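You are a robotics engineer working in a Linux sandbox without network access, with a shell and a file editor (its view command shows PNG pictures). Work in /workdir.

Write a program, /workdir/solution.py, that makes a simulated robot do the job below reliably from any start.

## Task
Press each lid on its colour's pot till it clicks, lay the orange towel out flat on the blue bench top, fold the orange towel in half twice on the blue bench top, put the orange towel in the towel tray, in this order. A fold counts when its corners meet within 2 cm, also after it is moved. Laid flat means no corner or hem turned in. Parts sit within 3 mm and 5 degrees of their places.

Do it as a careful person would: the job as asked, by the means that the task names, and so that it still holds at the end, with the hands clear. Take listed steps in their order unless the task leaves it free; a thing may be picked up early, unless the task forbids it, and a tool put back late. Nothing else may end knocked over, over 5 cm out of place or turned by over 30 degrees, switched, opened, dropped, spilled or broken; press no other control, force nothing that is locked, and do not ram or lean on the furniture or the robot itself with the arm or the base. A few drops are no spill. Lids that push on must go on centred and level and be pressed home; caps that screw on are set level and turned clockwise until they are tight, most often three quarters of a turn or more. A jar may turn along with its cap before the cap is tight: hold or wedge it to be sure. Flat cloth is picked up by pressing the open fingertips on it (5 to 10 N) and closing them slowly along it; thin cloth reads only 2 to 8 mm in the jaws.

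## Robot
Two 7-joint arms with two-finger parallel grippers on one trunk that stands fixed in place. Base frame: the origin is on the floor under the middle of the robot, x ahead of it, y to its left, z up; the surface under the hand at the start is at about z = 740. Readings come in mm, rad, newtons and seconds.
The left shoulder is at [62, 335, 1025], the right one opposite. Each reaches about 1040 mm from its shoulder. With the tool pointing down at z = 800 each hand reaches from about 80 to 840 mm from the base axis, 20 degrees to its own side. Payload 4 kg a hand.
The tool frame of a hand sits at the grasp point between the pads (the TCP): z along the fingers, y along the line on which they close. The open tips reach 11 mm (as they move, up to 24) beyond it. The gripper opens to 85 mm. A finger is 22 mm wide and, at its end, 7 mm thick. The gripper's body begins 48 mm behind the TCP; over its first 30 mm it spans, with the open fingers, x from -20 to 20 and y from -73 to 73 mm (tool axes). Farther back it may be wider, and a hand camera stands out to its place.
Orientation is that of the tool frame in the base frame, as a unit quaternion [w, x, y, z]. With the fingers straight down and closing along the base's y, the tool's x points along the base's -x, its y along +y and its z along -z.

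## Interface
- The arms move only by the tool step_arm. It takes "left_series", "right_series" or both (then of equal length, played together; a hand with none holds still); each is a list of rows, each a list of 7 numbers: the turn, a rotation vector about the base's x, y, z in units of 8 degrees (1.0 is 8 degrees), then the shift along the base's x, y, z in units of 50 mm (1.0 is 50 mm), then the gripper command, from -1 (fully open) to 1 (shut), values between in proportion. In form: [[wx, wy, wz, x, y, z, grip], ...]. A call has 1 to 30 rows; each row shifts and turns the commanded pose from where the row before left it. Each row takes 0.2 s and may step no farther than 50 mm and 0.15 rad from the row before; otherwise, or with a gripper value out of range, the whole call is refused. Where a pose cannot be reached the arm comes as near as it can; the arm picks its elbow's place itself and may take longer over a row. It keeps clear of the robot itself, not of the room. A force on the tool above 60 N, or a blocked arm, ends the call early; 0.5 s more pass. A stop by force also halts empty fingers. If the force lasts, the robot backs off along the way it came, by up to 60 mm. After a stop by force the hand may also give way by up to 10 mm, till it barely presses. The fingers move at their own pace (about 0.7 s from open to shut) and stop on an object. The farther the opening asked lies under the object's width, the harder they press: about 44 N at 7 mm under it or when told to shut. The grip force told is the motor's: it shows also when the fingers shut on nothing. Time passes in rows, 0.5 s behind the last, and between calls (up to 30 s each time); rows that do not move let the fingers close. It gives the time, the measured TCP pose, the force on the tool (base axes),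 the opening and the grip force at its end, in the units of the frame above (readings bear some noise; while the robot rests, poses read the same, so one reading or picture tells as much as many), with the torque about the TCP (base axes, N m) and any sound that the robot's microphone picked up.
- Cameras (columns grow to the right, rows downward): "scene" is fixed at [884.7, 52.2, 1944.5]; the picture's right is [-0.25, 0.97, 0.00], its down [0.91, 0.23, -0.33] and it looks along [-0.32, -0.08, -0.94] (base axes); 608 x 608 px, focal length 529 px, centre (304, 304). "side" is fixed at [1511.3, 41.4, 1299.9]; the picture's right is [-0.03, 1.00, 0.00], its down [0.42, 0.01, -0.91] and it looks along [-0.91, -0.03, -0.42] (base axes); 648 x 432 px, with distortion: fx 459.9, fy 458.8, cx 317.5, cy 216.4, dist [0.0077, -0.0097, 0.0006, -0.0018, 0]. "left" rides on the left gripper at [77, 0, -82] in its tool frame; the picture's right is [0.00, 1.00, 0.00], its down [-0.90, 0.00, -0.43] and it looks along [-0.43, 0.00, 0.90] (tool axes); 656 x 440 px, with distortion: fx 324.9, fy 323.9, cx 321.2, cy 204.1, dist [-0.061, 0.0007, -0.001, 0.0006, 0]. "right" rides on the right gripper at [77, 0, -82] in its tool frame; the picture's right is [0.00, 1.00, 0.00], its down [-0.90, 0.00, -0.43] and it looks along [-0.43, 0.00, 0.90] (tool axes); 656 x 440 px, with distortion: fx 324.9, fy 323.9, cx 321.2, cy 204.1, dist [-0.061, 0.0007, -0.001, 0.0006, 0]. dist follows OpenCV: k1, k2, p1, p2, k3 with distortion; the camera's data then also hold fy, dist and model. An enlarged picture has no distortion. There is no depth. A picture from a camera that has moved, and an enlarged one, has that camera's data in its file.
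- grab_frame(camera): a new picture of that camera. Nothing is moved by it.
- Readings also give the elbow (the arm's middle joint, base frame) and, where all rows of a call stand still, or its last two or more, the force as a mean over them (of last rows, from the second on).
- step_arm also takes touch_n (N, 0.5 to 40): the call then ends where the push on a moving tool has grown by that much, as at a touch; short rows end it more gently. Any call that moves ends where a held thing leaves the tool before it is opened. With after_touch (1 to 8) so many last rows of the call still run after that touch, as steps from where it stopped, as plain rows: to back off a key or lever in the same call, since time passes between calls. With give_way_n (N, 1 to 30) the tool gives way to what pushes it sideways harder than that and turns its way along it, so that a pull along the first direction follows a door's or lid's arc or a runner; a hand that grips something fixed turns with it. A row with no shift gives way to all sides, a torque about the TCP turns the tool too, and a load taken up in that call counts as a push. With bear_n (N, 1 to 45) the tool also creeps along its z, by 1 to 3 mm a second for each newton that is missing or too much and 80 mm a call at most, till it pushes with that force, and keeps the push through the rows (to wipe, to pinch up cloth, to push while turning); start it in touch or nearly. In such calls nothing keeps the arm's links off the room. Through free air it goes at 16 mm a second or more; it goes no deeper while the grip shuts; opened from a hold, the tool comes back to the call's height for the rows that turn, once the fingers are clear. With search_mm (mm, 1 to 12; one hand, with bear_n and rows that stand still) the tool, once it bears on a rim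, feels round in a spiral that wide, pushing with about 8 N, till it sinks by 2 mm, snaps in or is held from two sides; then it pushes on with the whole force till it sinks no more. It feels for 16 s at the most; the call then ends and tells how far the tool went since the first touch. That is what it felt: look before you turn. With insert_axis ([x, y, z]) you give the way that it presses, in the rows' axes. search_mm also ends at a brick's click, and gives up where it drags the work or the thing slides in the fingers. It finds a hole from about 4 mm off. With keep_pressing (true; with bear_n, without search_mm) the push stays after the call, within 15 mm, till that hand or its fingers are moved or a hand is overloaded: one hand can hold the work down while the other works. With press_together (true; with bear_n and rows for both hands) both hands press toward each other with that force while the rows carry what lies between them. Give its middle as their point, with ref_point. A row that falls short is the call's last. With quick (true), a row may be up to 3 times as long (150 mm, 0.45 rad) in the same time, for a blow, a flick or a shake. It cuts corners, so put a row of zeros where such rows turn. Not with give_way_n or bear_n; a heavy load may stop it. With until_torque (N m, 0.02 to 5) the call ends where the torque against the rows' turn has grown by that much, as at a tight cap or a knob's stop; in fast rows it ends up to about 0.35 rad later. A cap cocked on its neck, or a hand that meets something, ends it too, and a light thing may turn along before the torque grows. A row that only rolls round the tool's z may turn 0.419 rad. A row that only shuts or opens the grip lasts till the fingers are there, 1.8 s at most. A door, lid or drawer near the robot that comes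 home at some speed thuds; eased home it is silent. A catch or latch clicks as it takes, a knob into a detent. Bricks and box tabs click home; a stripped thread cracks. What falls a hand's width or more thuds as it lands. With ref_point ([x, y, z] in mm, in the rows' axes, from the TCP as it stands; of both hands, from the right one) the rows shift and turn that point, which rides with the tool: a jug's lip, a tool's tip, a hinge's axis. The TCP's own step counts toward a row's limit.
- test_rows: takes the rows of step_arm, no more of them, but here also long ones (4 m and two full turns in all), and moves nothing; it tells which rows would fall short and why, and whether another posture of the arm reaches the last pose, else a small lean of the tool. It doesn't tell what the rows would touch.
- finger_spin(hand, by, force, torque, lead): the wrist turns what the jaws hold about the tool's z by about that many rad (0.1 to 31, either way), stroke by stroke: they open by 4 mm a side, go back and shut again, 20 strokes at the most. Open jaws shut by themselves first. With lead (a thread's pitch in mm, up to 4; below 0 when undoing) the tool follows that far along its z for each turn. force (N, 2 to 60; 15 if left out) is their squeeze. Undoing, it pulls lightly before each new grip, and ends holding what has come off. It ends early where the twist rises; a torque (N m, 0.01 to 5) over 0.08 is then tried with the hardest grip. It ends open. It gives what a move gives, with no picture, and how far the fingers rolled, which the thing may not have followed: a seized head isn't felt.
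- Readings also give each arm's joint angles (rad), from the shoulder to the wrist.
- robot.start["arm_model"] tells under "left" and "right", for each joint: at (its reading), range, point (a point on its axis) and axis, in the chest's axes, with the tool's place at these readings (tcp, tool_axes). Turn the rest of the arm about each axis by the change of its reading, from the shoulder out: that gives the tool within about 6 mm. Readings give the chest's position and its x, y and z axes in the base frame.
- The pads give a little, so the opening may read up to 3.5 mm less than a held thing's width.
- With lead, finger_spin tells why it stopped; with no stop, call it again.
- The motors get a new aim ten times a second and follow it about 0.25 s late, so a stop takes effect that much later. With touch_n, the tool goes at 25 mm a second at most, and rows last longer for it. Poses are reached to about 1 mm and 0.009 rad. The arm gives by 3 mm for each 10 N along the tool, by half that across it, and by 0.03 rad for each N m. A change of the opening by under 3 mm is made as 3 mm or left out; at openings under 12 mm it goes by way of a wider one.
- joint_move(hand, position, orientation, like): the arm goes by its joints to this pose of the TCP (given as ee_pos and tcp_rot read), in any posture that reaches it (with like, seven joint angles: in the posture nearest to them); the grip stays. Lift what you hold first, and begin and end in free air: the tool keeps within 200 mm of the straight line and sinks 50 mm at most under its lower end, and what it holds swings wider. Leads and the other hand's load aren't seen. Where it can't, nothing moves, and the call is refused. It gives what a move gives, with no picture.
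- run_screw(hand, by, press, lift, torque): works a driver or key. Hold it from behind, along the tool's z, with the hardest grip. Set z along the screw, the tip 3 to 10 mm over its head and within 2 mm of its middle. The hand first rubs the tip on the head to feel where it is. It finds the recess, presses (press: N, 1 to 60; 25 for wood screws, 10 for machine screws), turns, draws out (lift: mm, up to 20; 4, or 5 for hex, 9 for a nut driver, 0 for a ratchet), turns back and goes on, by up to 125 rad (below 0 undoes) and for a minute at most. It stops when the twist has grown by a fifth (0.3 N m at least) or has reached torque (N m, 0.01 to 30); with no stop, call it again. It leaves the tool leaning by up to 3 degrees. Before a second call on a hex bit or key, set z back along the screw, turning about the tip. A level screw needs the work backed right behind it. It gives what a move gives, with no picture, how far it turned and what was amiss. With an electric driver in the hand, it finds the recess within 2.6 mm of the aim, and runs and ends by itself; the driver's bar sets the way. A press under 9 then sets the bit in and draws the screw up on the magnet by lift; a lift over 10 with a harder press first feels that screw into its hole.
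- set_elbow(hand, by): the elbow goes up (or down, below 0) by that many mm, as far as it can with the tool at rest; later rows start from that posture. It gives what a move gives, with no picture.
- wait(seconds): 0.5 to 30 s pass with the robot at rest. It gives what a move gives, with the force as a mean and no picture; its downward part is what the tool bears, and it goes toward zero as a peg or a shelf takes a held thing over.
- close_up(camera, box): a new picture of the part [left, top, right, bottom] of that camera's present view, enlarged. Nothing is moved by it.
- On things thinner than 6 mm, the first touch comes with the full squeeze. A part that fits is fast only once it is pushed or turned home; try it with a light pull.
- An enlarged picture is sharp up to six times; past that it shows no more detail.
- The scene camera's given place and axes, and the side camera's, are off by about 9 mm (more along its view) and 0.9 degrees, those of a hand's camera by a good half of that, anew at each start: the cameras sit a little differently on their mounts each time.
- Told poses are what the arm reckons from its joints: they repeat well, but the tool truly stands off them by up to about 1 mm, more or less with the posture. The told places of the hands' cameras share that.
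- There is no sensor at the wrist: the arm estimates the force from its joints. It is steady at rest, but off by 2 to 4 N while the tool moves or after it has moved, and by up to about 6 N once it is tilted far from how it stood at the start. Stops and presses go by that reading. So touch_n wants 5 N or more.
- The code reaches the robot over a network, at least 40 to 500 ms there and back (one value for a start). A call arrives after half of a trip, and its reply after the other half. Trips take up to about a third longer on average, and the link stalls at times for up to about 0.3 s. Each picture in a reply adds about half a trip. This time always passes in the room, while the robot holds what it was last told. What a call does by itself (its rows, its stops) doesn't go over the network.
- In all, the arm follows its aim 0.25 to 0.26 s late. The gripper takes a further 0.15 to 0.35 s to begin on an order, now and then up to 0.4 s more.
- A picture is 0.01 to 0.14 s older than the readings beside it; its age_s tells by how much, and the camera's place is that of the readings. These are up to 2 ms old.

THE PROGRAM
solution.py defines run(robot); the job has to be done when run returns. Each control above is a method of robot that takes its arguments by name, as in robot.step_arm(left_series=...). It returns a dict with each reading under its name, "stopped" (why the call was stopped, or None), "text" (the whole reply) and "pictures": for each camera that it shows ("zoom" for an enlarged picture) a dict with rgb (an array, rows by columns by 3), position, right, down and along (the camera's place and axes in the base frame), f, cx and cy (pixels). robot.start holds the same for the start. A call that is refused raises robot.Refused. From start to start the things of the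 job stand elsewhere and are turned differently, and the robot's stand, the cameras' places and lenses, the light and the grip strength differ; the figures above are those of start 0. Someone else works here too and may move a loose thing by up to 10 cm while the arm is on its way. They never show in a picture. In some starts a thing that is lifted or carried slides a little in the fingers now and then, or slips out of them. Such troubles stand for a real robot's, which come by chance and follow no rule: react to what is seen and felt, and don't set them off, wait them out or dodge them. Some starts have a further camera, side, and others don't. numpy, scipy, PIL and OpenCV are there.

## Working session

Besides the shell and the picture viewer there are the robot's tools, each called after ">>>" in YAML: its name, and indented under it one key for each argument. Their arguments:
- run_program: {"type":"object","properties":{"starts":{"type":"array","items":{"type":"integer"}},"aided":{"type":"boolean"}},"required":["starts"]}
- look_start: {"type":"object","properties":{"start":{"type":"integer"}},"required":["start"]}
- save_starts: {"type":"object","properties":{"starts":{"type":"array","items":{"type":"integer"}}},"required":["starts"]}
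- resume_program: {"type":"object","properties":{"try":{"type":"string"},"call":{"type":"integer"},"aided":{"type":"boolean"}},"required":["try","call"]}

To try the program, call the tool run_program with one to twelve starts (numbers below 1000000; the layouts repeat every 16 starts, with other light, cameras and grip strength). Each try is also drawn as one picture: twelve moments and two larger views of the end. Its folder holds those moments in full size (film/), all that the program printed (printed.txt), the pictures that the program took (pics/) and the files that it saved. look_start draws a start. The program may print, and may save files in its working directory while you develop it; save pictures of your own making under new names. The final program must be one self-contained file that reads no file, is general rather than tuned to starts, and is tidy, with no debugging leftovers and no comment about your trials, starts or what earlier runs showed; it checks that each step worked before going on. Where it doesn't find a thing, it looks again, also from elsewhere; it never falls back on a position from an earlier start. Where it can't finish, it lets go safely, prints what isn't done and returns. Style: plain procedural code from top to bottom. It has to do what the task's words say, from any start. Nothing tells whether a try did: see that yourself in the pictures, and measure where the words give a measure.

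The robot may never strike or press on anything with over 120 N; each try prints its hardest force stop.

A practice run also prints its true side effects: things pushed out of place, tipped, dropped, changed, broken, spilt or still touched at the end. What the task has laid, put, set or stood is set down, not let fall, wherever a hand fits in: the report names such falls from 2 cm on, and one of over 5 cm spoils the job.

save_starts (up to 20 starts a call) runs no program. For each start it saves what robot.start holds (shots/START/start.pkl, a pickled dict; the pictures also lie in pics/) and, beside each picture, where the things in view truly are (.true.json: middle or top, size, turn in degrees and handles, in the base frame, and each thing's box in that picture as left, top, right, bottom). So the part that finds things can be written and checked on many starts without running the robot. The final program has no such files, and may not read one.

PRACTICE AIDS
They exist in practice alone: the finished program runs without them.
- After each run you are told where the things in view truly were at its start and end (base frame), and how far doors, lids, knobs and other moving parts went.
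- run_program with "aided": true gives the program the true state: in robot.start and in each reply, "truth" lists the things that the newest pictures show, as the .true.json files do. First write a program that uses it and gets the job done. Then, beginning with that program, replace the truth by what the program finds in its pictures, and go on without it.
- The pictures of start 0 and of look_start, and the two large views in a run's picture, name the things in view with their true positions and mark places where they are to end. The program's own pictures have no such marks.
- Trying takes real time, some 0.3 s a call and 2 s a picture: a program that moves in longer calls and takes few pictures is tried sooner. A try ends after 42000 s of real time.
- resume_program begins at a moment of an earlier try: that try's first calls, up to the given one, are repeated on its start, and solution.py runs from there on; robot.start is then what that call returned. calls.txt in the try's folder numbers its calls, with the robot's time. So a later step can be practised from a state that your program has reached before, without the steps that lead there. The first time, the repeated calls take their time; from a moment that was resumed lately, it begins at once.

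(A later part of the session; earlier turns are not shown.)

```bash
cd /workdir && python3 dev/story.py '112*' | cut -c1-900; cat dev/fold2stat.py | head -40
```

```text
== 112_start138
164 t246 tray [672 253] 0 [299 237]
167 t252 strip 371.0 [-319 131]
   170 overview hems 86 184 sides 160 127 diag 91 245 top 795.0 open 0.28  [1, 18, 1, 1]
170 t254 ACTION 0 []
   179 t277 pinch r c3@24 flaw 0.6 w 2.9 lean 0 tw -172
184 t292 keeper right True 2.9 [1.1]
   193 t316 pinch l c1@32 flaw 1.3 w 2.3 lean 0 tw 124
   taut False 384 
   202 raise_elbow<lay_as_triangle<take_hem_by_ right hand out of reach, approached as far as the arm can: row 1
   205 peaks [('0.4', '0.11', '332'), ('0.6', '0.98', '193'), ('1.7', '-0.82', '26')]
   213 t361 pinch l c2@21 flaw 0.6 w 2.3 lean 10 tw -178
   taut True 217 
   227 overview hems 290 266 sides 331 355 diag 456 426 top 748.0 open 0.78  [2, 1, -91, -95]
      shape [536 -112] -2 [330.9 284.9] [4.8 5.3] [3.5 1.3 2.5 2.8] 1.6
227 t392 ACTION draw
   237 overview hems 288 291 sides 435 436 diag 522 524 top 749.0 open 0.99  [2, 1, 1, 1]
      shape [609 -96] 0 [431.3 288.5] [6.7 4.7] [4.4 1.3 7.1 3.2] 1.4
241 t428 STAGE flat
   253 t460 pinch l c2@196 flaw  w 2.3 lean 4 tw 180
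   253 t460 pinch r c3@198 flaw  w 2.3 lean 4 tw -180
   262 overview hems 296 292 sides 5 2 diag 296 292 top 750.0 open 0.52  [1, 1, 2, 2]
262 t484 STAGE fold1
      shape [509 -36] 90 [292.6 209.4] [0.5 1.2] [3.5 3.5 0.2 0.3] 1.3
   273 t506 pinch r c3@40 flaw  w 4.7 lean 6 tw 180
   273 t506 pinch l c0@204 flaw  w 2.3 lean 12 tw 82
   299 overview hems 15 19 sides 2 8 diag 21 13 top 763.0 open 0.25  [3, 2, 2, 4]
299 t542 STAGE fold2
      shape [539 -63] -2 [210.8 139.4] [1.2 3.2] [2.5 1.9 3.1 0.2] 3.2
307 t561 tray [672 247] 0 [300 227]
   314 t575 pinch l c0@226 flaw  w 8.1 lean 6 tw 90
   324 overview hems 4 9 sides 4 6 diag 7 8 top 775.0 open 0.25  [9, 7, 6, 12]
      shape [670 261] 6 [206 142.6] [1.4 9] [1.5 2.1 4.9 7] 2.2
324 t594 STAGE tray
== 112_start139
144 t214 tray [454 345] 6 [300 228]
147 t218 strip 271.0 [-321 210]
   153 overview hems 81 184 sides 165 144 diag 104 245 top 800.0 open 0.24  [1, 11, 1, 1]
153 t222 ACTION 0 []
   162 t246 pinch r c3@50 flaw 0.9 w 2.4 lean 0 tw -165
167 t260 keeper right False 2.4 [2.4]
   175 t281 pinch l c1@21 flaw 2.6 w 2.8 lean 0 tw 90
   taut False 389 
   184 raise_elbow<lay_as_triangle<take_hem_by_ right hand out of reach, approached as far as the arm can: row 1
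   187 peaks [('0.3', '-0.05', '272'), ('1.4', '-0.77', '44'), ('1.6', '0.45', '383')]
   198 overview hems 130 126 sides 226 237 diag 110 340 top 780.0 open 0.32  [1, 5, 1, 8]
198 t326 ACTION 0 []
   207 t350 pinch r c0@20 flaw 0.3 w 2.4 lean 0 tw 176
212 t364 keeper right True 2.4 [2.0, 1.8]
   220 t379 pinch l c2@34 flaw 1.9 w 0.0 lean 0 tw 90
   224 t389 pinch l c2@37 flaw  w 1.2 lean 1 tw 90
   taut False 389 
   233 raise_elbow<lay_as_triangle<take_hem_by_ right hand out of reach, approached as far as the arm can: row 1
   236 peaks [('0.7', '-0.01', '353'), ('1.4', '0.2', '360'), ('2.0', '0.38', '22')]
   244 overview hems 275 282 sides 360 214 diag 475 162 top 771.0 open 0.48  [1, 21, 1, 1]
244 t433 ACTION 0 [[(([408, 42]), 0.8), (([634, 200]), 2.0)]]
   250 t456 pinch l c2@28 flaw  w 10.8 lean 0 tw 0
   250 t456 pinch r c3@29 flaw  w 2.4 lean 0 tw -163
   taut False 256 
   264 overview hems 289 288 sides 351 335 diag 447 449 top 750.0 open 0.75  [1, 1, -109, -107]
      shape [429 -60] 1 [319.4 286.9] [12.3 9.2] [3.4 1 0.3 5.2] 1.5
264 t487 ACTION draw
   274 overview hems 288 294 sides 435 434 diag 524 522 top 750.0 open 1.0  [1, 1, 1, 1]
      shape [523 -50] -1 [431.6 290.2] [2.4 3.5] [5 5.8 1.7 2.6] 1.3
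278 t519 STAGE flat
   290 t545 pinch l c2@195 flaw  w 2.4 lean 4 tw -180
   290 t545 pinch r c3@199 flaw  w 2.4 lean 4 tw -180
   299 overview hems 295 295 sides 6 5 diag 299 291 top 753.0 open 0.51  [1, 1, 2, 1]
299 t567 STAGE fold1
      shape [463 -21] 90 [293.9 209.2] [4.2 1.6] [6.7 4.6 1 0.1] 1.4
   312 t598 pinch r c0@41 flaw  w 5.2 lean 6 tw -180
   312 t598 pinch l c0@206 flaw  w 2.4 lean 6 tw 82
   338 overview hems 18 10 sides 4 14 diag 7 22 top 758.0 open 0.27  [1, 1, 1, 3]
338 t630 STAGE fold2
      shape [470 -49] 1 [218.2 146.7] [23.4 11.5] [0.4 2.5 11.6 8.3] 2.6
338 t630 LOST ['see_to_towel', 'fold_again']
   344 overview hems 18 10 sides 4 14 diag 7 22 top 758.0 open 0.27  [1, 1, 1, 3]
      shape [470 -48] 1 [218.2 145.8] [24.9 11.7] [0.5 2.5 11.5 9.1] 2.6
344 t644 ACTION 0 []
   353 t667 pinch r c3@18 flaw 1.1 w 3.2 lean 0 tw -171
   371 overview hems 162 109 sides 9 71 diag 110 164 top 791.0 open 0.25  [1, 1, 5, 1]
== 112_start140
172 t322 tray [666 258] -6 [301 240]
175 t327 strip 370.0 [-322 124]
   181 overview hems 91 192 sides 163 112 diag 112 246 top 800.0 open 0.24  [1, 18, 1, 1]
181 t333 ACTION 0 []
   190 t362 pinch r c3@29 flaw 0.5 w 2.3 lean 0 tw -172
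195 t381 keeper right True 2.3 [0.5, 1.8, 3.1]
   203 t402 pinch l c1@70 flaw 0.3 w 2.0 lean 1 tw 134
   taut True 368 
   212 raise_elbow<lay_as_triangle<take_hem_by_ right hand out of reach, approached as far as the arm can: row 1
   215 peaks [('0.4', '1.0', '221'), ('0.5', '-0.06', '341'), ('1.1', '0.3', '401')]
   223 t451 pinch l c2@23 flaw 0.5 w 2.3 lean 4 tw -179
   taut False 254 
   237 overview hems 289 291 sides 352 355 diag 456 459 top 752.0 open 0.8  [12, 1, -92, -94]
      shape [540 -99] 0 [333.6 286.5] [3.3 8] [7.1 2 1.8 3] 1.3
237 t486 ACTION draw
   247 overview hems 285 295 sides 431 434 diag 518 524 top 753.0 open 0.99  [13, 1, 2, 1]
      shape [608 -100] 0 [432.4 288.4] [2 3.8] [6.4 4.4 2.8 0.1] 1.4
251 t524 STAGE flat
   257 undisturbed 0.899
   261 overview hems 285 295 sides 431 434 diag 518 524 top 753.0 open 0.99  [13, 1, 2, 1]
      shape [608 -99] 0 [432.5 288.5] [1.6 4.5] [6.4 4.7 2.8 0.2] 1.3
   267 undisturbed 0.915
   274 t579 pinch l c2@197 flaw  w 2.3 lean 4 tw 180
   274 t579 pinch r c3@198 flaw  w 2.3 lean 4 tw 180
   283 overview hems 295 296 sides 3 5 diag 298 293 top 753.0 open 0.51  [1, 2, 5, 2]
283 t604 STAGE fold1
      shape [507 -43] 90 [292.7 209] [3.9 1.8] [5 3.2 1.1 0.7] 1.2
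   294 t630 pinch r c3@40 flaw  w 4.9 lean 6 tw 180
   294 t630 pinch l c0@202 flaw  w 2.3 lean 11 tw 82
   320 overview hems 13 7 sides 5 16 diag 8 18 top 761.0 open 0.25  [1, 1, 1, 3]
320 t674 STAGE fold2
      shape [513 -86] -2 [215.3 141.7] [16.4 3] [0.3 1.7 2.7 10.1] 3.0
320 t674 LOST ['see_to_towel', 'fold_again']
   326 overview hems 13 7 sides 5 16 diag 8 18 top 761.0 open 0.25  [1, 1, 1, 3]
      shape [513 -87] -2 [215.9 141.1] [17.9 4.2] [0.5 2.1 2.6 12] 2.8
326 t689 ACTION 0 []
   336 t722 pinch r c1@19 flaw 0.6 w 3.2 lean 0 tw -180
   351 overview hems 124 131 sides 14 25 diag 127 131 top 793.0 open 0.27  [2, 1, 1, 1]
351 t770 ACTION 0 []
   360 t795 pinch l c2@47 flaw 0.9 w 3.2 lean 0 tw 162
365 t811 keeper left False 3.2 [1.4, 0.5, 2.5]
   375 overview hems 118 36 sides 238 278 diag 274 247 top 793.0 open 0.24  [11, 1, 7, 1]
== 112_start141
149 t242 tray [573 150] 4 [300 240]
152 t246 strip 373.0 [-420 20]
   160 overview hems 92 205 sides 159 99 diag 100 246 top 799.0 open 0.27  [1, 27, 1, 1]
160 t268 ACTION 0 []
   168 t288 pinch l c1@2 flaw 1.1 w 6.9 lean 16 tw -7
173 t303 keeper left False 5.5 [0.7, 2.5]
   184 overview hems 26 158 sides 276 105 diag 129 250 top 797.0 open 0.28  [11, 13, 1, 4]
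184 t325 ACTION 0 []
   192 t348 pinch r c3@24 flaw 0.5 w 2.3 lean 0 tw 0
197 t362 keeper right True 2.3 [1.6, 2.8]
   208 t397 pinch l c1@31 flaw 1.0 w 6.4 lean 12 tw 137
   taut False 386 
   217 raise_elbow<lay_as_triangle<take_hem_by_ right hand out of reach, approached as far as the arm can: row 1
   220 peaks [('0.5', '0.98', '222'), ('0.8', '0.04', '309'), ('1.7', '-0.73', '42')]
   228 t442 pinch l c2@24 flaw 0.4 w 2.3 lean 20 tw -179
   taut False 258 
   242 overview hems 267 289 sides 355 336 diag 455 429 top 769.0 open 0.78  [9, 29, -91, -93]
      shape [542 -195] 0 [330.6 284.3] [11.9 6.4] [22.1 0.6 1.7 5.7] 2.8
242 t480 ACTION draw
   252 overview hems 260 295 sides 436 411 diag 521 490 top 769.0 open 0.98  [9, 29, 1, 1]
      shape [611 -194] -2 [429.6 288.5] [14 10.8] [15.5 1.9 5.1 3.3] 2.6
252 t506 ACTION smooth
252 t506 strokes -1 []
252 t506 strokes 1 ['left']
   258 smoothed hems 286 296 sides 435 424 diag 520 517 top 762.0 open 1.0  [8, 22, 1, 1]
   262 overview hems 286 296 sides 435 425 diag 520 518 top 762.0 open 1.0  [8, 22, 1, 1]
      shape [618 -189] -1 [430.1 288.4] [6.8 9.6] [3.2 1.7 4.6 1.1] 1.3
265 t539 STAGE flat
   278 t571 pinch l c1@194 flaw  w 2.3 lean 4 tw -180
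   278 t571 pinch r c3@199 flaw  w 2.3 lean 4 tw -180
   287 overview hems 295 296 sides 4 3 diag 295 296 top 755.0 open 0.51  [1, 1, 2, 4]
287 t594 STAGE fold1
      shape [511 -146] -90 [292.1 208.1] [5.3 2.4] [1.1 0.5 4.3 3.1] 1.3
   300 t623 pinch r c3@40 flaw  w 4.8 lean 6 tw -180
   300 t623 pinch l c0@202 flaw  w 2.3 lean 27 tw 82
   326 overview hems 21 24 sides 16 30 diag 14 7 top 762.0 open 0.26  [4, 8, 1, 9]
326 t664 STAGE fold2
      shape [511 -180] -2 [211.3 147.3] [1.4 0.2] [2.1 0.8 10.1 0.1] 1.5
326 t664 LOST ['see_to_towel', 'fold_again']
   332 overview hems 21 24 sides 16 30 diag 14 7 top 762.0 open 0.26  [4, 8, 1, 9]
      shape [510 -180] -2 [208.1 146.3] [0.1 0.4] [1.7 0.5 10.3 0.1] 1.6
332 t677 ACTION 0 []
   341 t699 pinch r c0@16 flaw 1.1 w 3.9 lean 0 tw -170
   358 overview hems 147 144 sides 33 41 diag 111 180 top 796.0 open 0.25  [1, 3, 1, 1]
== 112_start143
144 t224 tray [597 354] 27 [300 228]
147 t228 strip 318.0 [-320 179]
   150 overview hems 86 212 sides 185 103 diag 95 268 top 802.0 open 0.28  [1, 6, 1, 1]
150 t231 ACTION 0 []
   159 t260 pinch r c3@23 flaw 0.4 w 2.3 lean 0 tw -176
164 t277 keeper right True 2.3 [0.5, 2.0, 3.3]
   172 t296 pinch l c1@50 flaw 0.5 w 2.0 lean 0 tw 131
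   taut False 389 
   181 raise_elbow<lay_as_triangle<take_hem_by_ right hand out of reach, approached as far as the arm can: row 1
   184 peaks [('0.5', '-0.02', '346'), ('0.6', '0.99', '241'), ('0.9', '0.48', '425')]
   192 t341 pinch l c2@24 flaw 0.5 w 2.3 lean 0 tw -179
   taut False 257 
   206 overview hems 292 292 sides 357 351 diag 457 461 top 752.0 open 0.81  [12, 2, -93, -95]
      shape [486 -70] 0 [333.1 287.7] [2.5 1.3] [3 0.2 0.6 1.8] 1.4
206 t374 ACTION draw
   216 overview hems 289 296 sides 434 435 diag 523 525 top 752.0 open 1.0  [12, 2, 1, 2]
      shape [556 -71] 1 [432.2 289.1] [0.6 4.7] [2.4 3.2 1.9 0.5] 1.5
220 t408 STAGE flat
   232 t436 pinch l c2@196 flaw  w 2.3 lean 4 tw 180
   232 t436 pinch r c3@197 flaw  w 2.3 lean 4 tw 180
   241 overview hems 295 298 sides 5 4 diag 297 296 top 751.0 open 0.51  [1, 1, 2, 5]
241 t459 STAGE fold1
      shape [462 -21] 90 [292.1 209.1] [3.1 0.3] [3.4 1.2 0.3 0.5] 1.3
   254 t488 pinch r c0@40 flaw  w 5.9 lean 6 tw -180
   254 t488 pinch l c0@205 flaw  w 3.2 lean 6 tw 82
   271 t513 pinch r c0@40 flaw  w 3.2 lean 6 tw 180
   288 t537 pinch r c3@41 flaw  w 4.9 lean 6 tw -180
   314 overview hems 13 30 sides 5 38 diag 25 8 top 771.0 open 0.26  [1, 1, 2, 3]
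314 t574 STAGE fold2
      shape [459 -47] 1 [210.6 145.9] [4.4 6] [7.5 3.7 11.5 2.9] 2.7
314 t574 LOST ['see_to_towel', 'fold_again']
   320 overview hems 13 30 sides 5 38 diag 25 8 top 771.0 open 0.26  [1, 1, 2, 3]
      shape [456 -46] 1 [205.7 145.3] [10.7 5.6] [5.4 2.5 12 4] 2.1
320 t587 ACTION 0 []
   329 t614 pinch r c3@25 flaw 1.6 w 2.3 lean 0 tw -157
334 t628 keeper right False 2.3 [2.5, 2.6]
   342 t650 pinch l c1@33 flaw 2.0 w 4.3 lean 0 tw 90
   taut True 353 
   351 raise_elbow<lay_as_triangle<take_hem_by_ right hand out of reach, approached as far as the arm can: row 1
   354 peaks [('0.4', '0.02', '347'), ('0.6', '1.0', '228'), ('1.2', '-0.99', '41')]
   362 t696 pinch l c2@23 flaw 0.5 w 2.3 lean 0 tw 180
   taut False 256 
   376 overview hems 283 288 sides 343 344 diag 447 446 top 757.0 open 0.76  [17, 1, -106, -108]
      shape [479 -74] 1 [324.9 286.6] [0.7 3.3] [4.7 2.6 0.5 4.6] 1.4
376 t728 ACTION draw
== 112_start144
158 t219 tray [635 303] -7 [300 240]
161 t222 strip 320.0 [-371 165]
   167 overview hems 125 209 sides 189 91 diag 107 287 top 807.0 open 0.31  [1, 3, 1, 1]
167 t227 ACTION 0 []
   176 t249 pinch r c3@27 flaw 0.4 w 2.5 lean 0 tw -177
181 t266 keeper right True 2.5 [2.0, 1.8]
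   189 t286 pinch l c1@79 flaw 2.0 w 2.8 lean 0 tw 90
   taut False 386 
   198 raise_elbow<lay_as_triangle<take_hem_by_ right hand out of reach, approached as far as the arm can: row 1
   201 peaks [('0.5', '-0.09', '335'), ('0.7', '0.99', '233'), ('1.7', '0.5', '387')]
   209 t327 pinch l c2@23 flaw 0.6 w 2.5 lean 0 tw -179
   taut False 250 
   223 overview hems 293 285 sides 352 354 diag 452 461 top 748.0 open 0.79  [6, 1, -97, -91]
      shape [488 -104] 3 [331.7 285.2] [1.5 9.7] [5.1 1.2 2.4 4.1] 1.8
223 t357 ACTION draw
   233 overview hems 289 293 sides 436 434 diag 520 526 top 747.0 open 1.0  [6, 1, 1, 1]
      shape [558 -107] 1 [432.3 287.9] [1.4 3.4] [3.2 1.8 5 1.9] 1.5
237 t388 STAGE flat
   249 t409 pinch l c2@197 flaw  w 2.5 lean 4 tw 180
   249 t409 pinch r c0@200 flaw  w 2.5 lean 4 tw 180
   258 overview hems 294 295 sides 6 3 diag 296 293 top 750.0 open 0.51  [1, 1, 2, 3]
258 t431 STAGE fold1
      shape [464 -20] -90 [292.1 208.7] [1.6 0.7] [0.8 0.4 2.4 4.1] 1.4
   269 t450 pinch r c3@39 flaw  w 4.3 lean 6 tw 180
   269 t450 pinch l c0@204 flaw  w 2.5 lean 6 tw 82
   295 overview hems 11 5 sides 4 12 diag 2 11 top 765.0 open 0.26  [2, 1, 1, 5]
295 t483 STAGE fold2
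      shape [471 -84] 7 [218.1 144.9] [14.7 17.5] [1.1 2.1 6 23.8] 3.2
295 t483 LOST ['see_to_towel', 'fold_again']
   301 overview hems 11 5 sides 4 12 diag 2 11 top 765.0 open 0.26  [2, 1, 1, 5]
      shape [471 -83] 7 [217.7 143.6] [17.3 13.1] [1.3 1.4 7.1 21.6] 3.1
301 t496 ACTION 0 []
   310 t520 pinch r c3@13 flaw 0.4 w 2.5 lean 0 tw -174
315 t535 keeper right True 2.5 [0.8, 1.6]
   323 t554 pinch l c1@55 flaw 0.3 w 1.9 lean 0 tw 134
   taut True 369 
   332 raise_elbow<lay_as_triangle<take_hem_by_ right hand out of reach, approached as far as the arm can: row 1
   335 peaks [('0.4', '-0.12', '336'), ('0.7', '0.99', '243'), ('1.5', '-0.93', '34')]
   343 t593 pinch l c2@23 flaw 0.6 w 2.5 lean 0 tw -179
   taut False 259 
   357 overview hems 295 279 sides 344 358 diag 460 446 top 751.0 open 0.79  [11, 1, -92, -104]
      shape [486 -102] -2 [331.5 284.6] [7.5 7.4] [2.4 0.8 0.5 2.8] 1.5
357 t623 ACTION draw
   367 overview hems 290 295 sides 435 437 diag 523 527 top 751.0 open 1.0  [11, 1, 1, 2]
      shape [557 -105] 0 [432.1 288.1] [3.6 8.6] [0.7 2.6 4.4 1.2] 1.4
371 t655 STAGE flat
   383 t680 pinch l c2@197 flaw  w 2.5 lean 4 tw -180
   383 t680 pinch r c3@200 flaw  w 2.5 lean 4 tw -180
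   392 overview hems 297 294 sides 4 4 diag 296 295 top 750.0 open 0.52  [1, 1, 3, 4]
392 t702 STAGE fold1
      shape [467 -20] -90 [292.3 209] [1.2 0.9] [1 1.1 2.4 4.1] 1.3
   403 t722 pinch r c3@40 flaw  w 5.3 lean 6 tw 180
   403 t722 pinch l c0@205 flaw  w 2.8 lean 6 tw 82
== 112_start146
203 t312 tray [601 434] 12 [300 239]
206 t317 strip 322.0 [-220 287]
   212 overview hems 123 224 sides 200 91 diag 97 303 top 795.0 open 0.3  [1, 12, 4, 1]
212 t323 ACTION 0 [[(([511, 205]), 0.4), (([707, 73]), 2.0)]]
< truncated lines 275-331 >
...ides 387 240 diag 256 332 top 782.0 open 0.3  [1, 30, 1, 6]
213 t403 ACTION 0 []
   221 t424 pinch l c2@23 flaw 0.5 w 2.3 lean 0 tw -180
226 t439 keeper left True 2.3 [1.0, 1.0, 2.8]
   234 t456 pinch r c0@40 flaw 0.8 w 10.4 lean 0 tw -127
   taut False 390 
   243 raise_elbow<lay_as_triangle<take_hem_by_ left hand out of reach, approached as far as the arm can: row 1
   246 peaks [('0.4', '0.03', '349'), ('0.4', '1.0', '224'), ('1.2', '0.82', '392')]
   254 t502 pinch r c3@22 flaw 0.3 w 2.3 lean 0 tw -176
   taut False 257 
   268 overview hems 281 293 sides 355 355 diag 462 451 top 753.0 open 0.78  [12, 1, -92, -92]
      shape [438 -36] -2 [329.4 286.8] [6.1 0.1] [4.5 0.4 0.9 1.7] 2.0
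268 t535 ACTION draw
   278 overview hems 274 295 sides 430 437 diag 522 515 top 755.0 open 0.99  [12, 1, 1, 5]
      shape [522 -30] 0 [426.1 288] [10.4 10.2] [6.7 4.8 1 1.3] 3.0
282 t570 STAGE flat
   294 t602 pinch l c2@185 flaw  w 2.3 lean 4 tw -180
   294 t602 pinch r c0@197 flaw  w 2.3 lean 4 tw -180
   303 overview hems 290 298 sides 20 32 diag 317 271 top 756.0 open 0.52  [1, 3, 1, 8]
303 t625 STAGE fold1
      shape [469 -13] 89 [303.7 207.1] [21.7 7.9] [19 3.6 0.5 2.3] 1.3
303 t625 LOST ['see_to_towel', 'fold_again']
   309 overview hems 290 298 sides 20 32 diag 317 271 top 756.0 open 0.52  [1, 3, 1, 8]
      shape [468 -13] 89 [303 206.9] [21.6 7.4] [19.6 3.6 1.1 1.1] 1.3
309 t640 ACTION 0 [[(([580, 133]), 0.5), (([568, -160]), 2.0)], [(([362, -167]), 0.7), (([368, 120]), 2.0)]]
   318 t667 pinch r c3@13 flaw 0.4 w 2.9 lean 0 tw 177
   336 overview hems 138 132 sides 34 34 diag 154 123 top 799.0 open 0.22  [1, 1, 1, 1]
336 t714 ACTION 0 []
   345 t738 pinch r c1@113 flaw 0.2 w 4.8 lean 0 tw 0
351 t758 keeper right False 4.0 [1.7]
   359 t776 pinch l c3@22 flaw 1.8 w 2.3 lean 0 tw 90
   taut True 286 
   368 raise_elbow<lay_as_triangle<take_hem_by_ right hand out of reach, approached as far as the arm can: row 1
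   371 peaks [('0.5', '0.92', '284'), ('0.6', '0.84', '303'), ('0.6', '-0.05', '140')]
== 112_start151
169 t294 tray [624 357] -11 [301 239]
172 t298 strip 320.0 [-271 210]
   178 overview hems 87 183 sides 163 114 diag 87 249 top 800.0 open 0.28  [1, 13, 1, 1]
178 t304 ACTION 0 []
   187 t327 pinch r c3@43 flaw 0.6 w 1.7 lean 6 tw -175
192 t344 keeper right True 1.7 [0.5, 2.5]
   200 t362 pinch l c1@48 flaw 0.4 w 2.0 lean 0 tw 132
   taut False 390 
   209 raise_elbow<lay_as_triangle<take_hem_by_ right hand out of reach, approached as far as the arm can: row 1
   212 peaks [('0.5', '-0.05', '328'), ('0.6', '0.97', '203'), ('0.7', '0.71', '411')]
   220 t405 pinch l c2@22 flaw 0.5 w 2.3 lean 0 tw -177
   taut False 254 
   234 overview hems 293 286 sides 350 356 diag 464 449 top 749.0 open 0.8  [9, 2, -93, -97]
      shape [485 -33] -1 [332.1 288.6] [3.9 2] [3.1 0.4 1 2.9] 1.7
234 t439 ACTION draw
   244 overview hems 290 293 sides 432 436 diag 526 520 top 749.0 open 1.0  [9, 2, 1, 9]
      shape [559 -29] -1 [432.1 290.1] [0.5 4] [2.6 2.6 3.6 2.2] 1.8
248 t474 STAGE flat
   260 t504 pinch l c2@196 flaw  w 2.3 lean 4 tw 180
   260 t504 pinch r c3@193 flaw  w 2.0 lean 4 tw -180
   269 overview hems 296 293 sides 11 3 diag 298 291 top 750.0 open 0.5  [1, 1, 3, 10]
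269 t528 STAGE fold1
      shape [464 -20] 90 [293.1 208.5] [0.5 2.9] [4.1 1.5 1.7 0.1] 1.4
   279 t548 pinch r c3@36 flaw  w 5.3 lean 6 tw 180
   279 t548 pinch l c3@190 flaw  w 2.3 lean 6 tw 82
   305 overview hems 3 22 sides 16 20 diag 18 19 top 758.0 open 0.26  [3, 1, 1, 18]
305 t588 STAGE fold2
      shape [462 -26] 1 [212.9 141.6] [2.2 8.6] [1.7 3.4 3.2 11.2] 3.2
309 t598 LOST ['see_to_towel', 'fold_again']
   315 overview hems 3 22 sides 16 20 diag 18 19 top 758.0 open 0.26  [3, 1, 1, 18]
      shape [461 -27] 1 [211.8 140.7] [13.6 7.7] [0.5 2.1 3.3 17.5] 3.0
315 t610 ACTION 0 []
   325 t641 pinch r c3@17 flaw 0.5 w 3.3 lean 0 tw -177
   340 overview hems 130 109 sides 20 96 diag 112 142 top 791.0 open 0.24  [1, 1, 6, 1]
340 t684 ACTION 0 []
   350 t715 pinch r c1@119 flaw 0.7 w 2.6 lean 0 tw 1
   366 overview hems 32 161 sides 104 112 diag 107 135 top 802.0 open 0.22  [7, 1, 1, 1]
366 t762 ACTION 0 []
   376 t794 pinch r c0@30 flaw 0.9 w 2.6 lean 0 tw 173
== 112_start152
152 t225 tray [530 254] 24 [300 241]
155 t228 strip 221.0 [-370 83]
   163 overview hems 86 191 sides 176 128 diag 105 259 top 800.0 open 0.26  [1, 15, 1, 1]
163 t250 ACTION 0 []
   172 t273 pinch r c3@23 flaw 0.5 w 2.5 lean 0 tw -179
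177 t290 keeper right True 2.5 [0.4, 1.4, 0.6]
   185 t310 pinch l c1@43 flaw 0.4 w 2.2 lean 0 tw 134
   taut False 390 
   194 raise_elbow<lay_as_triangle<take_hem_by_ right hand out of reach, approached as far as the arm can: row 1
   197 peaks [('0.6', '0.99', '235'), ('1.0', '0.25', '340'), ('1.1', '0.54', '409')]
   205 t350 pinch l c2@23 flaw 0.5 w 2.5 lean 0 tw -180
   taut False 256 
   219 overview hems 287 292 sides 394 388 diag 483 490 top 751.0 open 0.89  [10, 2, -48, -50]
      shape [407 -144] 0 [382.1 288.6] [1.5 0.6] [3.3 2.5 1.2 2.4] 1.4
219 t381 ACTION draw
   229 overview hems 278 298 sides 436 436 diag 523 523 top 756.0 open 0.99  [10, 1, 1, 1]
      shape [522 -142] -1 [432.2 289.4] [13.6 4.7] [6.3 1.7 4.3 3.8] 2.9
232 t411 STAGE flat
   244 t439 pinch l c2@197 flaw  w 2.5 lean 4 tw 180
   244 t439 pinch r c3@199 flaw  w 2.5 lean 4 tw 180
   253 overview hems 293 298 sides 6 8 diag 295 296 top 756.0 open 0.51  [1, 1, 2, 2]
253 t460 STAGE fold1
      shape [464 -84] 90 [291.8 208.9] [2.4 0.6] [2.5 3.2 1.6 0.2] 1.3
   263 t477 pinch r c0@38 flaw  w 3.2 lean 6 tw -180
   263 t477 pinch l c0@200 flaw  w 2.5 lean 11 tw 82
   289 overview hems 11 22 sides 6 23 diag 22 5 top 771.0 open 0.26  [3, 1, 1, 3]
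289 t511 STAGE fold2
      shape [469 -122] 2 [207 140.8] [2.1 21.9] [0.6 0.5 7.7 0.7] 1.8
289 t511 LOST ['see_to_towel', 'fold_again']
   295 overview hems 11 22 sides 6 23 diag 22 5 top 771.0 open 0.26  [3, 1, 1, 3]
      shape [468 -121] 2 [206.5 142.6] [0.2 27.3] [0.5 1.8 9.1 1.5] 2.2
295 t524 ACTION 0 []
   303 t537 pinch r c0@11 flaw 0.8 w 4.0 lean 0 tw -175
   317 overview hems 132 158 sides 5 60 diag 158 131 top 799.0 open 0.25  [1, 1, 3, 6]
317 t571 ACTION 0 []
   325 t584 pinch r c2@105 flaw 0.8 w 10.1 lean 1 tw 16
   339 overview hems 44 219 sides 86 104 diag 138 129 top 804.0 open 0.29  [1, 3, 1, 6]
339 t625 ACTION 0 []
   340 cross<travel right hand out of reach, approached as far as the arm can: row 8 (row 8: joint 4 at its end (1 is at the shoulder); short by 9.
   341 raise_elbow<travel<look<take_corner left hand out of reach, approached as far as the arm can: row 1
   342 raise_elbow<travel<look<take_corner right hand out of reach, approached as far as the arm can: row 1
   343 cross<travel right hand out of reach, approached as far as the arm can: row 1 (row 1: joint 4 at its end (1 is at the shoulder); short by 19
344 t632 USED joint_move it found no way there; nothing moved
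   351 t650 pinch r c2@95 flaw 1.0 w 3.2 lean 0 tw -160
   365 overview hems 38 212 sides 56 133 diag 167 85 top 785.0 open 0.25  [1, 16, 1, 3]
365 t686 ACTION 0 []
   374 t709 pinch r c3@34 flaw 1.3 w 5.8 lean 0 tw 11
== 112_start153
147 t214 tray [591 323] -5 [300 225]
150 t216 tray [592 330] -5 [300 239]
153 t220 strip 321.0 [-369 198]
   159 overview hems 92 194 sides 158 81 diag 66 248 top 799.0 open 0.29  [1, 18, 1, 1]
159 t226 ACTION 0 []
   168 t254 pinch r c3@19 flaw 0.8 w 2.4 lean 0 tw -165
173 t269 keeper right True 1.9 [0.8, 1.4]
   181 t286 pinch l c1@63 flaw 0.6 w 1.9 lean 0 tw 141
   taut True 360 
   190 raise_elbow<lay_as_triangle<take_hem_by_ right hand out of reach, approached as far as the arm can: row 1
   193 peaks [('0.4', '0.75', '396'), ('0.5', '0.22', '347'), ('1.2', '0.78', '47')]
   201 overview hems 236 213 sides 360 255 diag 149 417 top 787.0 open 0.56  [1, 1, 3, 7]
201 t329 ACTION 0 []
   210 t351 pinch r c0@23 flaw 0.3 w 2.4 lean 0 tw 174
215 t366 keeper right True 2.4 [2.5, 2.0]
   223 t387 pinch l c2@19 flaw 2.6 w 2.4 lean 0 tw 90
   taut False 391 
   232 raise_elbow<lay_as_triangle<take_hem_by_ right hand out of reach, approached as far as the arm can: row 1
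   235 peaks [('0.4', '1.0', '232'), ('1.1', '-0.31', '391'), ('1.5', '-0.9', '30')]
   243 t427 pinch l c1@21 flaw 0.3 w 2.4 lean 0 tw -179
   taut False 258 
   257 overview hems 290 262 sides 333 345 diag 463 409 top 757.0 open 0.79  [-93, -90, 1, 16]
      shape [494 -82] 1 [323.9 288.3] [3.4 0] [4.3 2.4 0.6 21] 1.4
257 t456 ACTION draw
   267 overview hems 296 257 sides 411 436 diag 528 481 top 757.0 open 1.0  [1, 1, 1, 16]
      shape [559 -93] 2 [432.1 289.7] [2.8 7.5] [2.8 2.7 5.2 20.1] 1.4
267 t479 ACTION smooth
267 t479 strokes -1 []
267 t479 strokes 1 ['right']
   273 smoothed hems 296 273 sides 426 436 diag 528 504 top 761.0 open 1.0  [1, 1, 1, 21]
   277 overview hems 296 273 sides 427 436 diag 528 504 top 761.0 open 1.0  [1, 1, 1, 21]
      shape [559 -93] 2 [432.7 289.5] [2.1 10.2] [2.5 3.1 5.7 6.3] 1.6
281 t514 STAGE flat
   293 t540 pinch l c1@197 flaw  w 2.4 lean 4 tw -180
   293 t540 pinch r c3@192 flaw  w 2.4 lean 4 tw 180
   302 overview hems 296 296 sides 10 14 diag 306 286 top 756.0 open 0.52  [1, 1, 1, 1]
302 t563 STAGE fold1
      shape [472 -16] 89 [299.2 217] [8.5 0.2] [10 5.1 0.6 6.7] 1.2
   313 t582 pinch r c0@41 flaw  w 4.1 lean 6 tw 180
   313 t582 pinch l c3@213 flaw  w 1.9 lean 6 tw 82
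   339 overview hems 26 27 sides 18 35 diag 10 19 top 760.0 open 0.26  [6, 1, 1, 4]
339 t616 STAGE fold2
      shape [461 -70] -3 [218.9 148.1] [0.3 7.3] [0.2 1.3 5.7 0.5] 1.6
339 t616 LOST ['see_to_towel', 'fold_again']
   345 overview hems 26 27 sides 18 35 diag 10 19 top 760.0 open 0.26  [6, 1, 1, 4]
      shape [459 -70] -3 [215.3 147.4] [3 10.1] [1.6 1.1 6.2 1.4] 1.5
345 t628 ACTION 0 []
   354 t653 pinch r c3@11 flaw 0.9 w 2.4 lean 0 tw -162
359 t667 keeper right False 2.4 [2.1, 1.4, 0.7]
   371 overview hems 118 61 sides 141 88 diag 198 52 top 790.0 open 0.27  [8, 16, 1, 8]
371 t695 ACTION 0 []
   379 t713 pinch r c3@16 flaw 0.8 w 2.4 lean 0 tw -164
384 t727 keeper right True 2.4 [1.9, 2.2]
== 112_start155
144 t209 tray [455 349] 5 [300 241]
147 t215 strip 272.0 [-319 215]
   153 overview hems 81 184 sides 165 144 diag 104 245 top 800.0 open 0.24  [1, 11, 1, 1]
153 t221 ACTION 0 []
   162 t248 pinch r c3@49 flaw 1.0 w 2.4 lean 0 tw -161
167 t263 keeper right False 2.4 [1.2, 3.2, 2.0]
   175 t281 pinch l c1@11 flaw 1.3 w 3.2 lean 0 tw 168
   taut True 342 
   184 raise_elbow<lay_as_triangle<take_hem_by_ right hand out of reach, approached as far as the arm can: row 1
   187 peaks [('0.5', '0.02', '285'), ('1.1', '0.26', '177'), ('1.2', '-0.16', '33')]
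   195 overview hems 173 145 sides 244 224 diag 114 271 top 787.0 open 0.36  [1, 1, 1, 32]
195 t323 ACTION 0 []
   204 t343 pinch r c0@21 flaw 0.5 w 2.4 lean 0 tw 177
209 t357 keeper right True 2.4 [0.8, 3.3]
   217 t374 pinch l c2@50 flaw 0.5 w 2.0 lean 0 tw 132
   taut False 393 
   226 raise_elbow<lay_as_triangle<take_hem_by_ right hand out of reach, approached as far as the arm can: row 1
   229 peaks [('0.4', '0.99', '234'), ('0.5', '-0.01', '345'), ('1.4', '-0.79', '93')]
   237 t417 pinch l c1@22 flaw 0.3 w 2.4 lean 0 tw 177
   taut False 258 
   251 overview hems 292 283 sides 355 355 diag 464 449 top 751.0 open 0.8  [-92, -92, 2, 7]
      shape [448 -48] 2 [323.2 288] [1.1 1.1] [3.6 1.5 1.4 6.5] 1.6
251 t448 ACTION 0 [[(([608, 97]), 0.6), (([609, -183]), 0.7)], [(([609, -183]), 0.7), (([608, 97]), 0.6)]]
   257 t465 pinch l c2@28 flaw  w 2.4 lean 6 tw -179
   257 t465 pinch r c3@21 flaw  w 2.4 lean 6 tw 176
   taut False 257 
   271 overview hems 294 291 sides 352 350 diag 462 452 top 747.0 open 0.77  [2, 1, -107, -108]
      shape [433 -60] -1 [325.6 289.7] [2.7 6.7] [3.1 2.6 0.4 3.8] 1.5
271 t494 ACTION draw
   281 overview hems 291 294 sides 436 437 diag 530 521 top 747.0 open 1.0  [2, 1, 1, 1]
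      shape [521 -48] -1 [432.7 289.7] [0 1] [3.2 3.4 3.4 2.3] 1.5
285 t526 STAGE flat
   297 t558 pinch l c2@199 flaw  w 2.4 lean 4 tw -180
   297 t558 pinch r c3@198 flaw  w 2.4 lean 4 tw -180
   306 overview hems 296 296 sides 5 6 diag 301 291 top 753.0 open 0.51  [1, 1, 2, 2]
306 t579 STAGE fold1
      shape [467 -18] 89 [294.2 208.9] [3.1 1.2] [2.6 4.1 1.2 0.4] 1.7
   319 t606 pinch r c3@35 flaw  w 10.8 lean 6 tw 180
   319 t606 pinch l c3@207 flaw  w 2.4 lean 6 tw 82
   336 t628 pinch r c3@39 flaw  w 5.2 lean 6 tw 180
   362 overview hems 17 18 sides 8 30 diag 14 16 top 783.0 open 0.25  [2, 1, 1, 4]
362 t662 STAGE fold2
      shape [469 -41] 9 [208 144.4] [17.9 27.9] [9.5 9.4 6.7 14.8] 6.5
362 t662 LOST ['see_to_towel', 'fold_again']
   368 overview hems 17 18 sides 8 30 diag 14 16 top 783.0 open 0.25  [2, 1, 1, 4]
      shape [469 -42] 9 [206.7 143.6] [22.4 26.4] [8.5 9.5 6.8 17.5] 5.6
368 t675 ACTION 0 []
   377 t701 pinch r c3@13 flaw 0.4 w 2.4 lean 0 tw 180
382 t715 keeper right True 2.4 [1.4, 1.6, 1.6]
"""per second fold: where the held pair's corners are (top T, bottom B) from the right fingertips, and the final stack"""
import sys,glob,re,numpy as np
def calls(run):
    out=[]; tw=None; P={}
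    for l in open(run+'/trace.txt'):
        if re.match(r'\d+ ',l): out.append(dict(n=int(l.split()[0]),head=l.split()[2],notes=[],tw=tw,P=dict(P)))
        elif l.startswith('     towel'): tw=np.array(eval(l[11:l.index('open')]),float)-[0,0,740]; out[-1]['tw']=tw
        elif l.startswith(('     l ','     r ')):
            P[l[5]]=(np.array(eval(l[7:l.index(']')+1]))-[0,0,740],float(re.search(r'w=([\d.]+)',l)[1])); out[-1]['P']=dict(P)
        elif l.startswith('## ') and out: out[-1]['notes'].append(l[3:].strip())
    return out
f=lambda v:'('+' '.join(f'{x:3.0f}' for x in v)+')'
if __name__=='__main__':
  for run in sorted(glob.glob('/workdir/runs/'+sys.argv[1])):
    C=calls(run); top=None
    for i,c in enumerate(C):
        if any(n=='STAGE flat' for n in c['notes']): top=set(np.argsort(c['tw'][:,0])[:2])
        if any(n=='STAGE fold1' for n in c['notes']):
            o=c['tw']; R=set(np.argsort(o[:,1])[:2]); T=(R&top).pop(); B=(R-top).pop(); t=(top-R).pop(); b=({0,1,2,3}-R-top).pop()
            line=f"{run[-3:]}@{c['n']} B-T {f(o[B]-o[T])} b-t {f(o[b]-o[t])}"; done=False
            for d in C[i+1:]:
                N=' '.join(d['notes']); o=d['tw']
                if 'LOST' in N and 'STAGE fold2' not in N: break
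                if 'REPORT eased' in N or 'REPORT hanging' in N: p,w=d['P']['r']; line+=f"\n   {d['n']} {'eased' if 'eased' in N else 'hang '} w {w} T {f(o[T]-p)} B {f(o[B]-p)}"+(f" b-t {f(o[b]-o[t])}" if 'hang' in N else '')
                if 'REPORT station' in N: p,w=d['P']['r']; last=f"\n   {d['n']} down  w {w} T {f(o[T]-p)} B {f(o[B]-p)} b {f(o[b]-p)} t {f(o[t]-p)}"
                if 'STAGE fold2' in N: line+=last+f"\n   {d['n']} end         T {f(o[T]-p)} B {f(o[B]-p)} b {f(o[b]-p)} t {f(o[t]-p)} MOST {max(np.linalg.norm(u-v) for u in o for v in o):.0f}"; done=True; break
            if done: print(line)
```

```bash
cd /workdir && ls -la --time-style=full-iso dev/exp*.py | awk '{print $7,$9}' | cut -c1-8,19- | tr '\n' ';'; echo; for s in src_028 src_038 src_052 src_056 src_064 src_079; do echo "=== $s"; grep -h -A3 "^def " $s/70_fold.py | grep -E '^def |"""' | cut -c1-170; done
```

```text
01:40:17 dev/exp1.py;02:33:41 dev/exp10.py;03:18:08 dev/exp11.py;03:48:09 dev/exp12.py;03:34:15 dev/exp13.py;03:55:28 dev/exp14.py;08:05:07 dev/exp15.py;09:04:15 dev/exp16.py;09:32:10 dev/exp17.py;11:12:32 dev/exp18.py;11:44:54 dev/exp19.py;03:57:45 dev/exp2.py;12:04:36 dev/exp20.py;16:16:12 dev/exp21.py;19:19:01 dev/exp22.py;17:40:18 dev/exp23.py;19:35:55 dev/exp24.py;20:10:13 dev/exp25.py;20:37:38 dev/exp26.py;20:40:59 dev/exp27.py;20:59:33 dev/exp28.py;21:13:59 dev/exp29.py;14:29:03 dev/exp3.py;21:33:01 dev/exp30.py;21:45:34 dev/exp31.py;22:12:03 dev/exp32.py;22:27:50 dev/exp33.py;22:39:33 dev/exp34.py;22:51:19 dev/exp35.py;00:12:13 dev/exp36.py;00:43:01 dev/exp37.py;01:00:59 dev/exp38.py;02:43:07 dev/exp39.py;17:45:26 dev/exp4.py;03:34:11 dev/exp40.py;03:42:13 dev/exp41.py;04:07:01 dev/exp42.py;05:08:10 dev/exp43.py;18:03:58 dev/exp5.py;19:01:52 dev/exp6.py;18:46:39 dev/exp7.py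;19:07:07 dev/exp8.py;19:16:58 dev/exp9.py;05:22:18 dev/expA.py;04:20:08 dev/expB.py;
=== src_028
def neatly_folded(shape, sizes):
    """Whether the layers lie on each other so well that they cover hardly more than one of them does."""
def grips_along(middle, line, size):
    """A grip at either end of a line across the towel."""
def lay_folded(end, direction, hanging, line):
    """Lifts the pinched crease till the halves hang together, and lays them out with the crease at `end`."""
def fold_across(plan):
    """Folds the flat towel hem to hem; gives its plan."""
def fold_again(plan):
    """Folds the doubled towel side to side; gives its plan."""
def lay_in_tray():
    """Carries the hanging towel over the tray's far wall, lets it touch down there and lays it out across."""
def put_in_tray(plan):
    """Takes the folded towel by its last crease into the tray, and checks that it lies there as neatly."""
def see_to_towel():
    """Spreads, folds and puts away the towel, beginning again wherever a step has gone wrong."""
=== src_038
def neatly_folded(shape, sizes):
    """Whether the layers lie on each other so well that they cover hardly more than one of them does."""
def grips_along(middle, line, size):
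    """A grip at either end of a line across the towel."""
def holds_all_layers():
    """The left hand holds where the first fold joins the layers; the right one, at the hems, needs them all."""
def leave_crease(outward, steps):
def lay_folded(path, line):
    """Lifts the pinched crease till the halves hang together, and lays them out along a path."""
def fold_across(plan):
    """Folds the flat towel hem to hem, with the crease away from the robot; gives its plan."""
def pinch_both_layers(grips, plan):
    """Pinches up a ridge, then takes it again lower down to get the lower layer too; tells whether it has both."""
def fold_again(plan):
    """Folds the doubled towel side to side, with the crease to the right; gives its plan."""
def grip_crease(grips, plan):
    """Takes the roll that the last crease makes by its faces, without pressing; tells whether it has all layers."""
def lay_in_tray():
    """Lowers the hanging towel just inside the tray's left wall, and lays it out across from there."""
def put_in_tray(plan):
    """Takes the folded towel by its last crease into the tray, and checks that it lies there as neatly."""
def see_to_towel():
    """Spreads, folds and puts away the towel, beginning again wherever a step has gone wrong."""
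=== src_052
def neatly_folded(shape, sizes, slack=0):
    """Whether the layers lie on each other so well that they cover hardly more than one of them does."""
def grips_along(middle, line, size):
    """A grip at either end of a line across the towel."""
def leave_crease(outward, steps):
def lay_folded(path, line, trail=0.0, clearance=18.0):
    """Lifts the held crease till the halves hang together, and lays them out along a path.
def short_path(end, direction, drag, floor):
    """Places and heights that lay the twice folded towel out up to `end`, in the tray's width and `drag` more."""
def fold_across(plan):
    """Folds the flat towel hem to hem, with the crease away from the robot; gives its plan."""
def grips_from_hem(hem, line, inset):
    """A grip at either end of a line from the hems to the first crease, the near fingers beginning `inset` in."""
def pinch_both_layers(plan, hem, line, inset):
    """Pinches up the doubled towel; loose layers only move as one where the fingertips press on their very edge."""
def fold_again(plan):
    """Folds the doubled towel side to side, with the crease to the right; gives its plan."""
def grip_crease(grips, plan, inward, least):
    """Holds the towel down beside its last crease with one finger, and sweeps the crease against it with the other.
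def put_in_tray(plan):
    """Takes the folded towel by its last crease into the tray, and checks that it lies there as neatly."""
def see_to_towel():
    """Spreads, folds and puts away the towel, beginning again wherever a step has gone wrong."""
=== src_056
def neatly_folded(shape, sizes, slack=0):
    """Whether the layers lie on each other so well that they cover hardly more than one of them does."""
def grips_along(middle, line, size):
    """A grip at either end of a line across the towel."""
def leave_crease(outward, steps):
def lay_folded(path, line, trail=0.0, clearance=18.0):
    """Lifts the held crease till the halves hang together, and lays them out along a path.
def short_path(end, direction, drag, floor):
    """Places and heights that lay the twice folded towel out up to `end`, in the tray's width and `drag` more."""
def fold_across(plan):
    """Folds the flat towel hem to hem, with the crease away from the robot; gives its plan."""
def grips_from_hem(hem, line, inset):
    """A grip at either end of a line from the hems to the first crease, the near fingers beginning `inset` in."""
def pinch_both_layers(plan, hem, line, inset):
    """Pinches up the doubled towel; loose layers only move as one where the fingertips press on their very edge."""
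def fold_again(plan):
    """Folds the doubled towel side to side, with the crease to the right; gives its plan."""
def grip_crease(plan, end, line):
    """Takes the roll that the last crease makes by its faces; tells whether both hands hold it.
def put_in_tray(plan):
    """Takes the folded towel by its last crease into the tray, and checks that it lies there as neatly."""
def see_to_towel():
    """Spreads, folds and puts away the towel, beginning again wherever a step has gone wrong."""
=== src_064
def neatly_folded(shape, sizes, slack=0):
    """Whether the layers lie on each other so well that they cover hardly more than one of them does."""
def grips_along(middle, line, size):
    """A grip at either end of a line across the towel."""
def leave_crease(outward, steps):
def lay_folded(path, line, trail=0.0, clearance=18.0):
    """Lifts the held crease till the halves hang together, and lays them out along a path.
def short_path(end, direction, drag, floor):
    """Places and heights that lay the twice folded towel out up to `end`, in the tray's width and `drag` more."""
def fold_across(plan):
    """Folds the flat towel hem to hem, with the crease away from the robot; gives its plan."""
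def grips_from_hem(hem, line, inset):
    """A grip at either end of a line from the hems to the first crease, the near fingers beginning `inset` in."""
def pinch_both_layers(plan, hem, line, inset):
    """Pinches up the doubled towel; loose layers only move as one where the fingertips press on their very edge."""
def fold_again(plan):
    """Folds the doubled towel side to side, with the crease to the right; gives its plan."""
def grip_crease(plan, end, line):
    """Takes the roll that the last crease makes by its faces; tells whether both hands hold it.
def put_in_tray(plan):
    """Takes the folded towel by its last crease into the tray, and checks that it lies there as neatly."""
def see_to_towel():
    """Spreads, folds and puts away the towel, beginning again wherever a step has gone wrong."""
=== src_079
def neatly_folded(shape, sizes, slack=0):
    """Whether the layers lie on each other so well that they cover hardly more than one of them does."""
def leave_holds(ways):
    """Lets go with each hand by its steps, in its outward direction."""
def fold_across(plan):
    """Folds the flat towel hem to hem, with the crease away from the robot; gives its plan."""
def sweep_poses(hand, edge, inward, depth, yaw, pile, most, lean):
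    """Poses that keep a fingertip `depth` in from an edge, on cloth `pile` high, while the other sweeps in on the bench.
def take_edges(plan, edges, line, least):
    """Takes all layers of the towel at an edge with each hand; tells whether the jaws read `least` or more.
def press_ridge(hand, outward):
    """Flattens what is left of a hold on an edge, from where the hand has left it."""
def turned(vector, angle):
def side_holds(holds, corner, angle, way, height):
    """Poses that hold the towel's side `way` to the left of where it would lie with its corner at that place and angle.
def free_corner(expected, angle):
    """Place and angle of the hems' corner of the lower half, as the right hand sees it past the cloth that it holds."""
def lay_doubled(holds, start, start_angle):
    """Lays the hanging towel's lower half down to the left, then comes back and puts the held corners on the free ones."""
def fold_again(plan):
    """Folds the doubled towel side to side, with the crease to the left; gives its plan."""
def lay_in_tray(lying):
    """Lifts the towel, which lies along that direction, by its far end and trails it in over the tray's near rim."""
def put_in_tray(plan):
    """Takes the folded towel by its first crease into the tray, and checks that it lies there as neatly."""
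def see_to_towel():
    """Spreads, folds and puts away the towel, beginning again wherever a step has gone wrong."""
```

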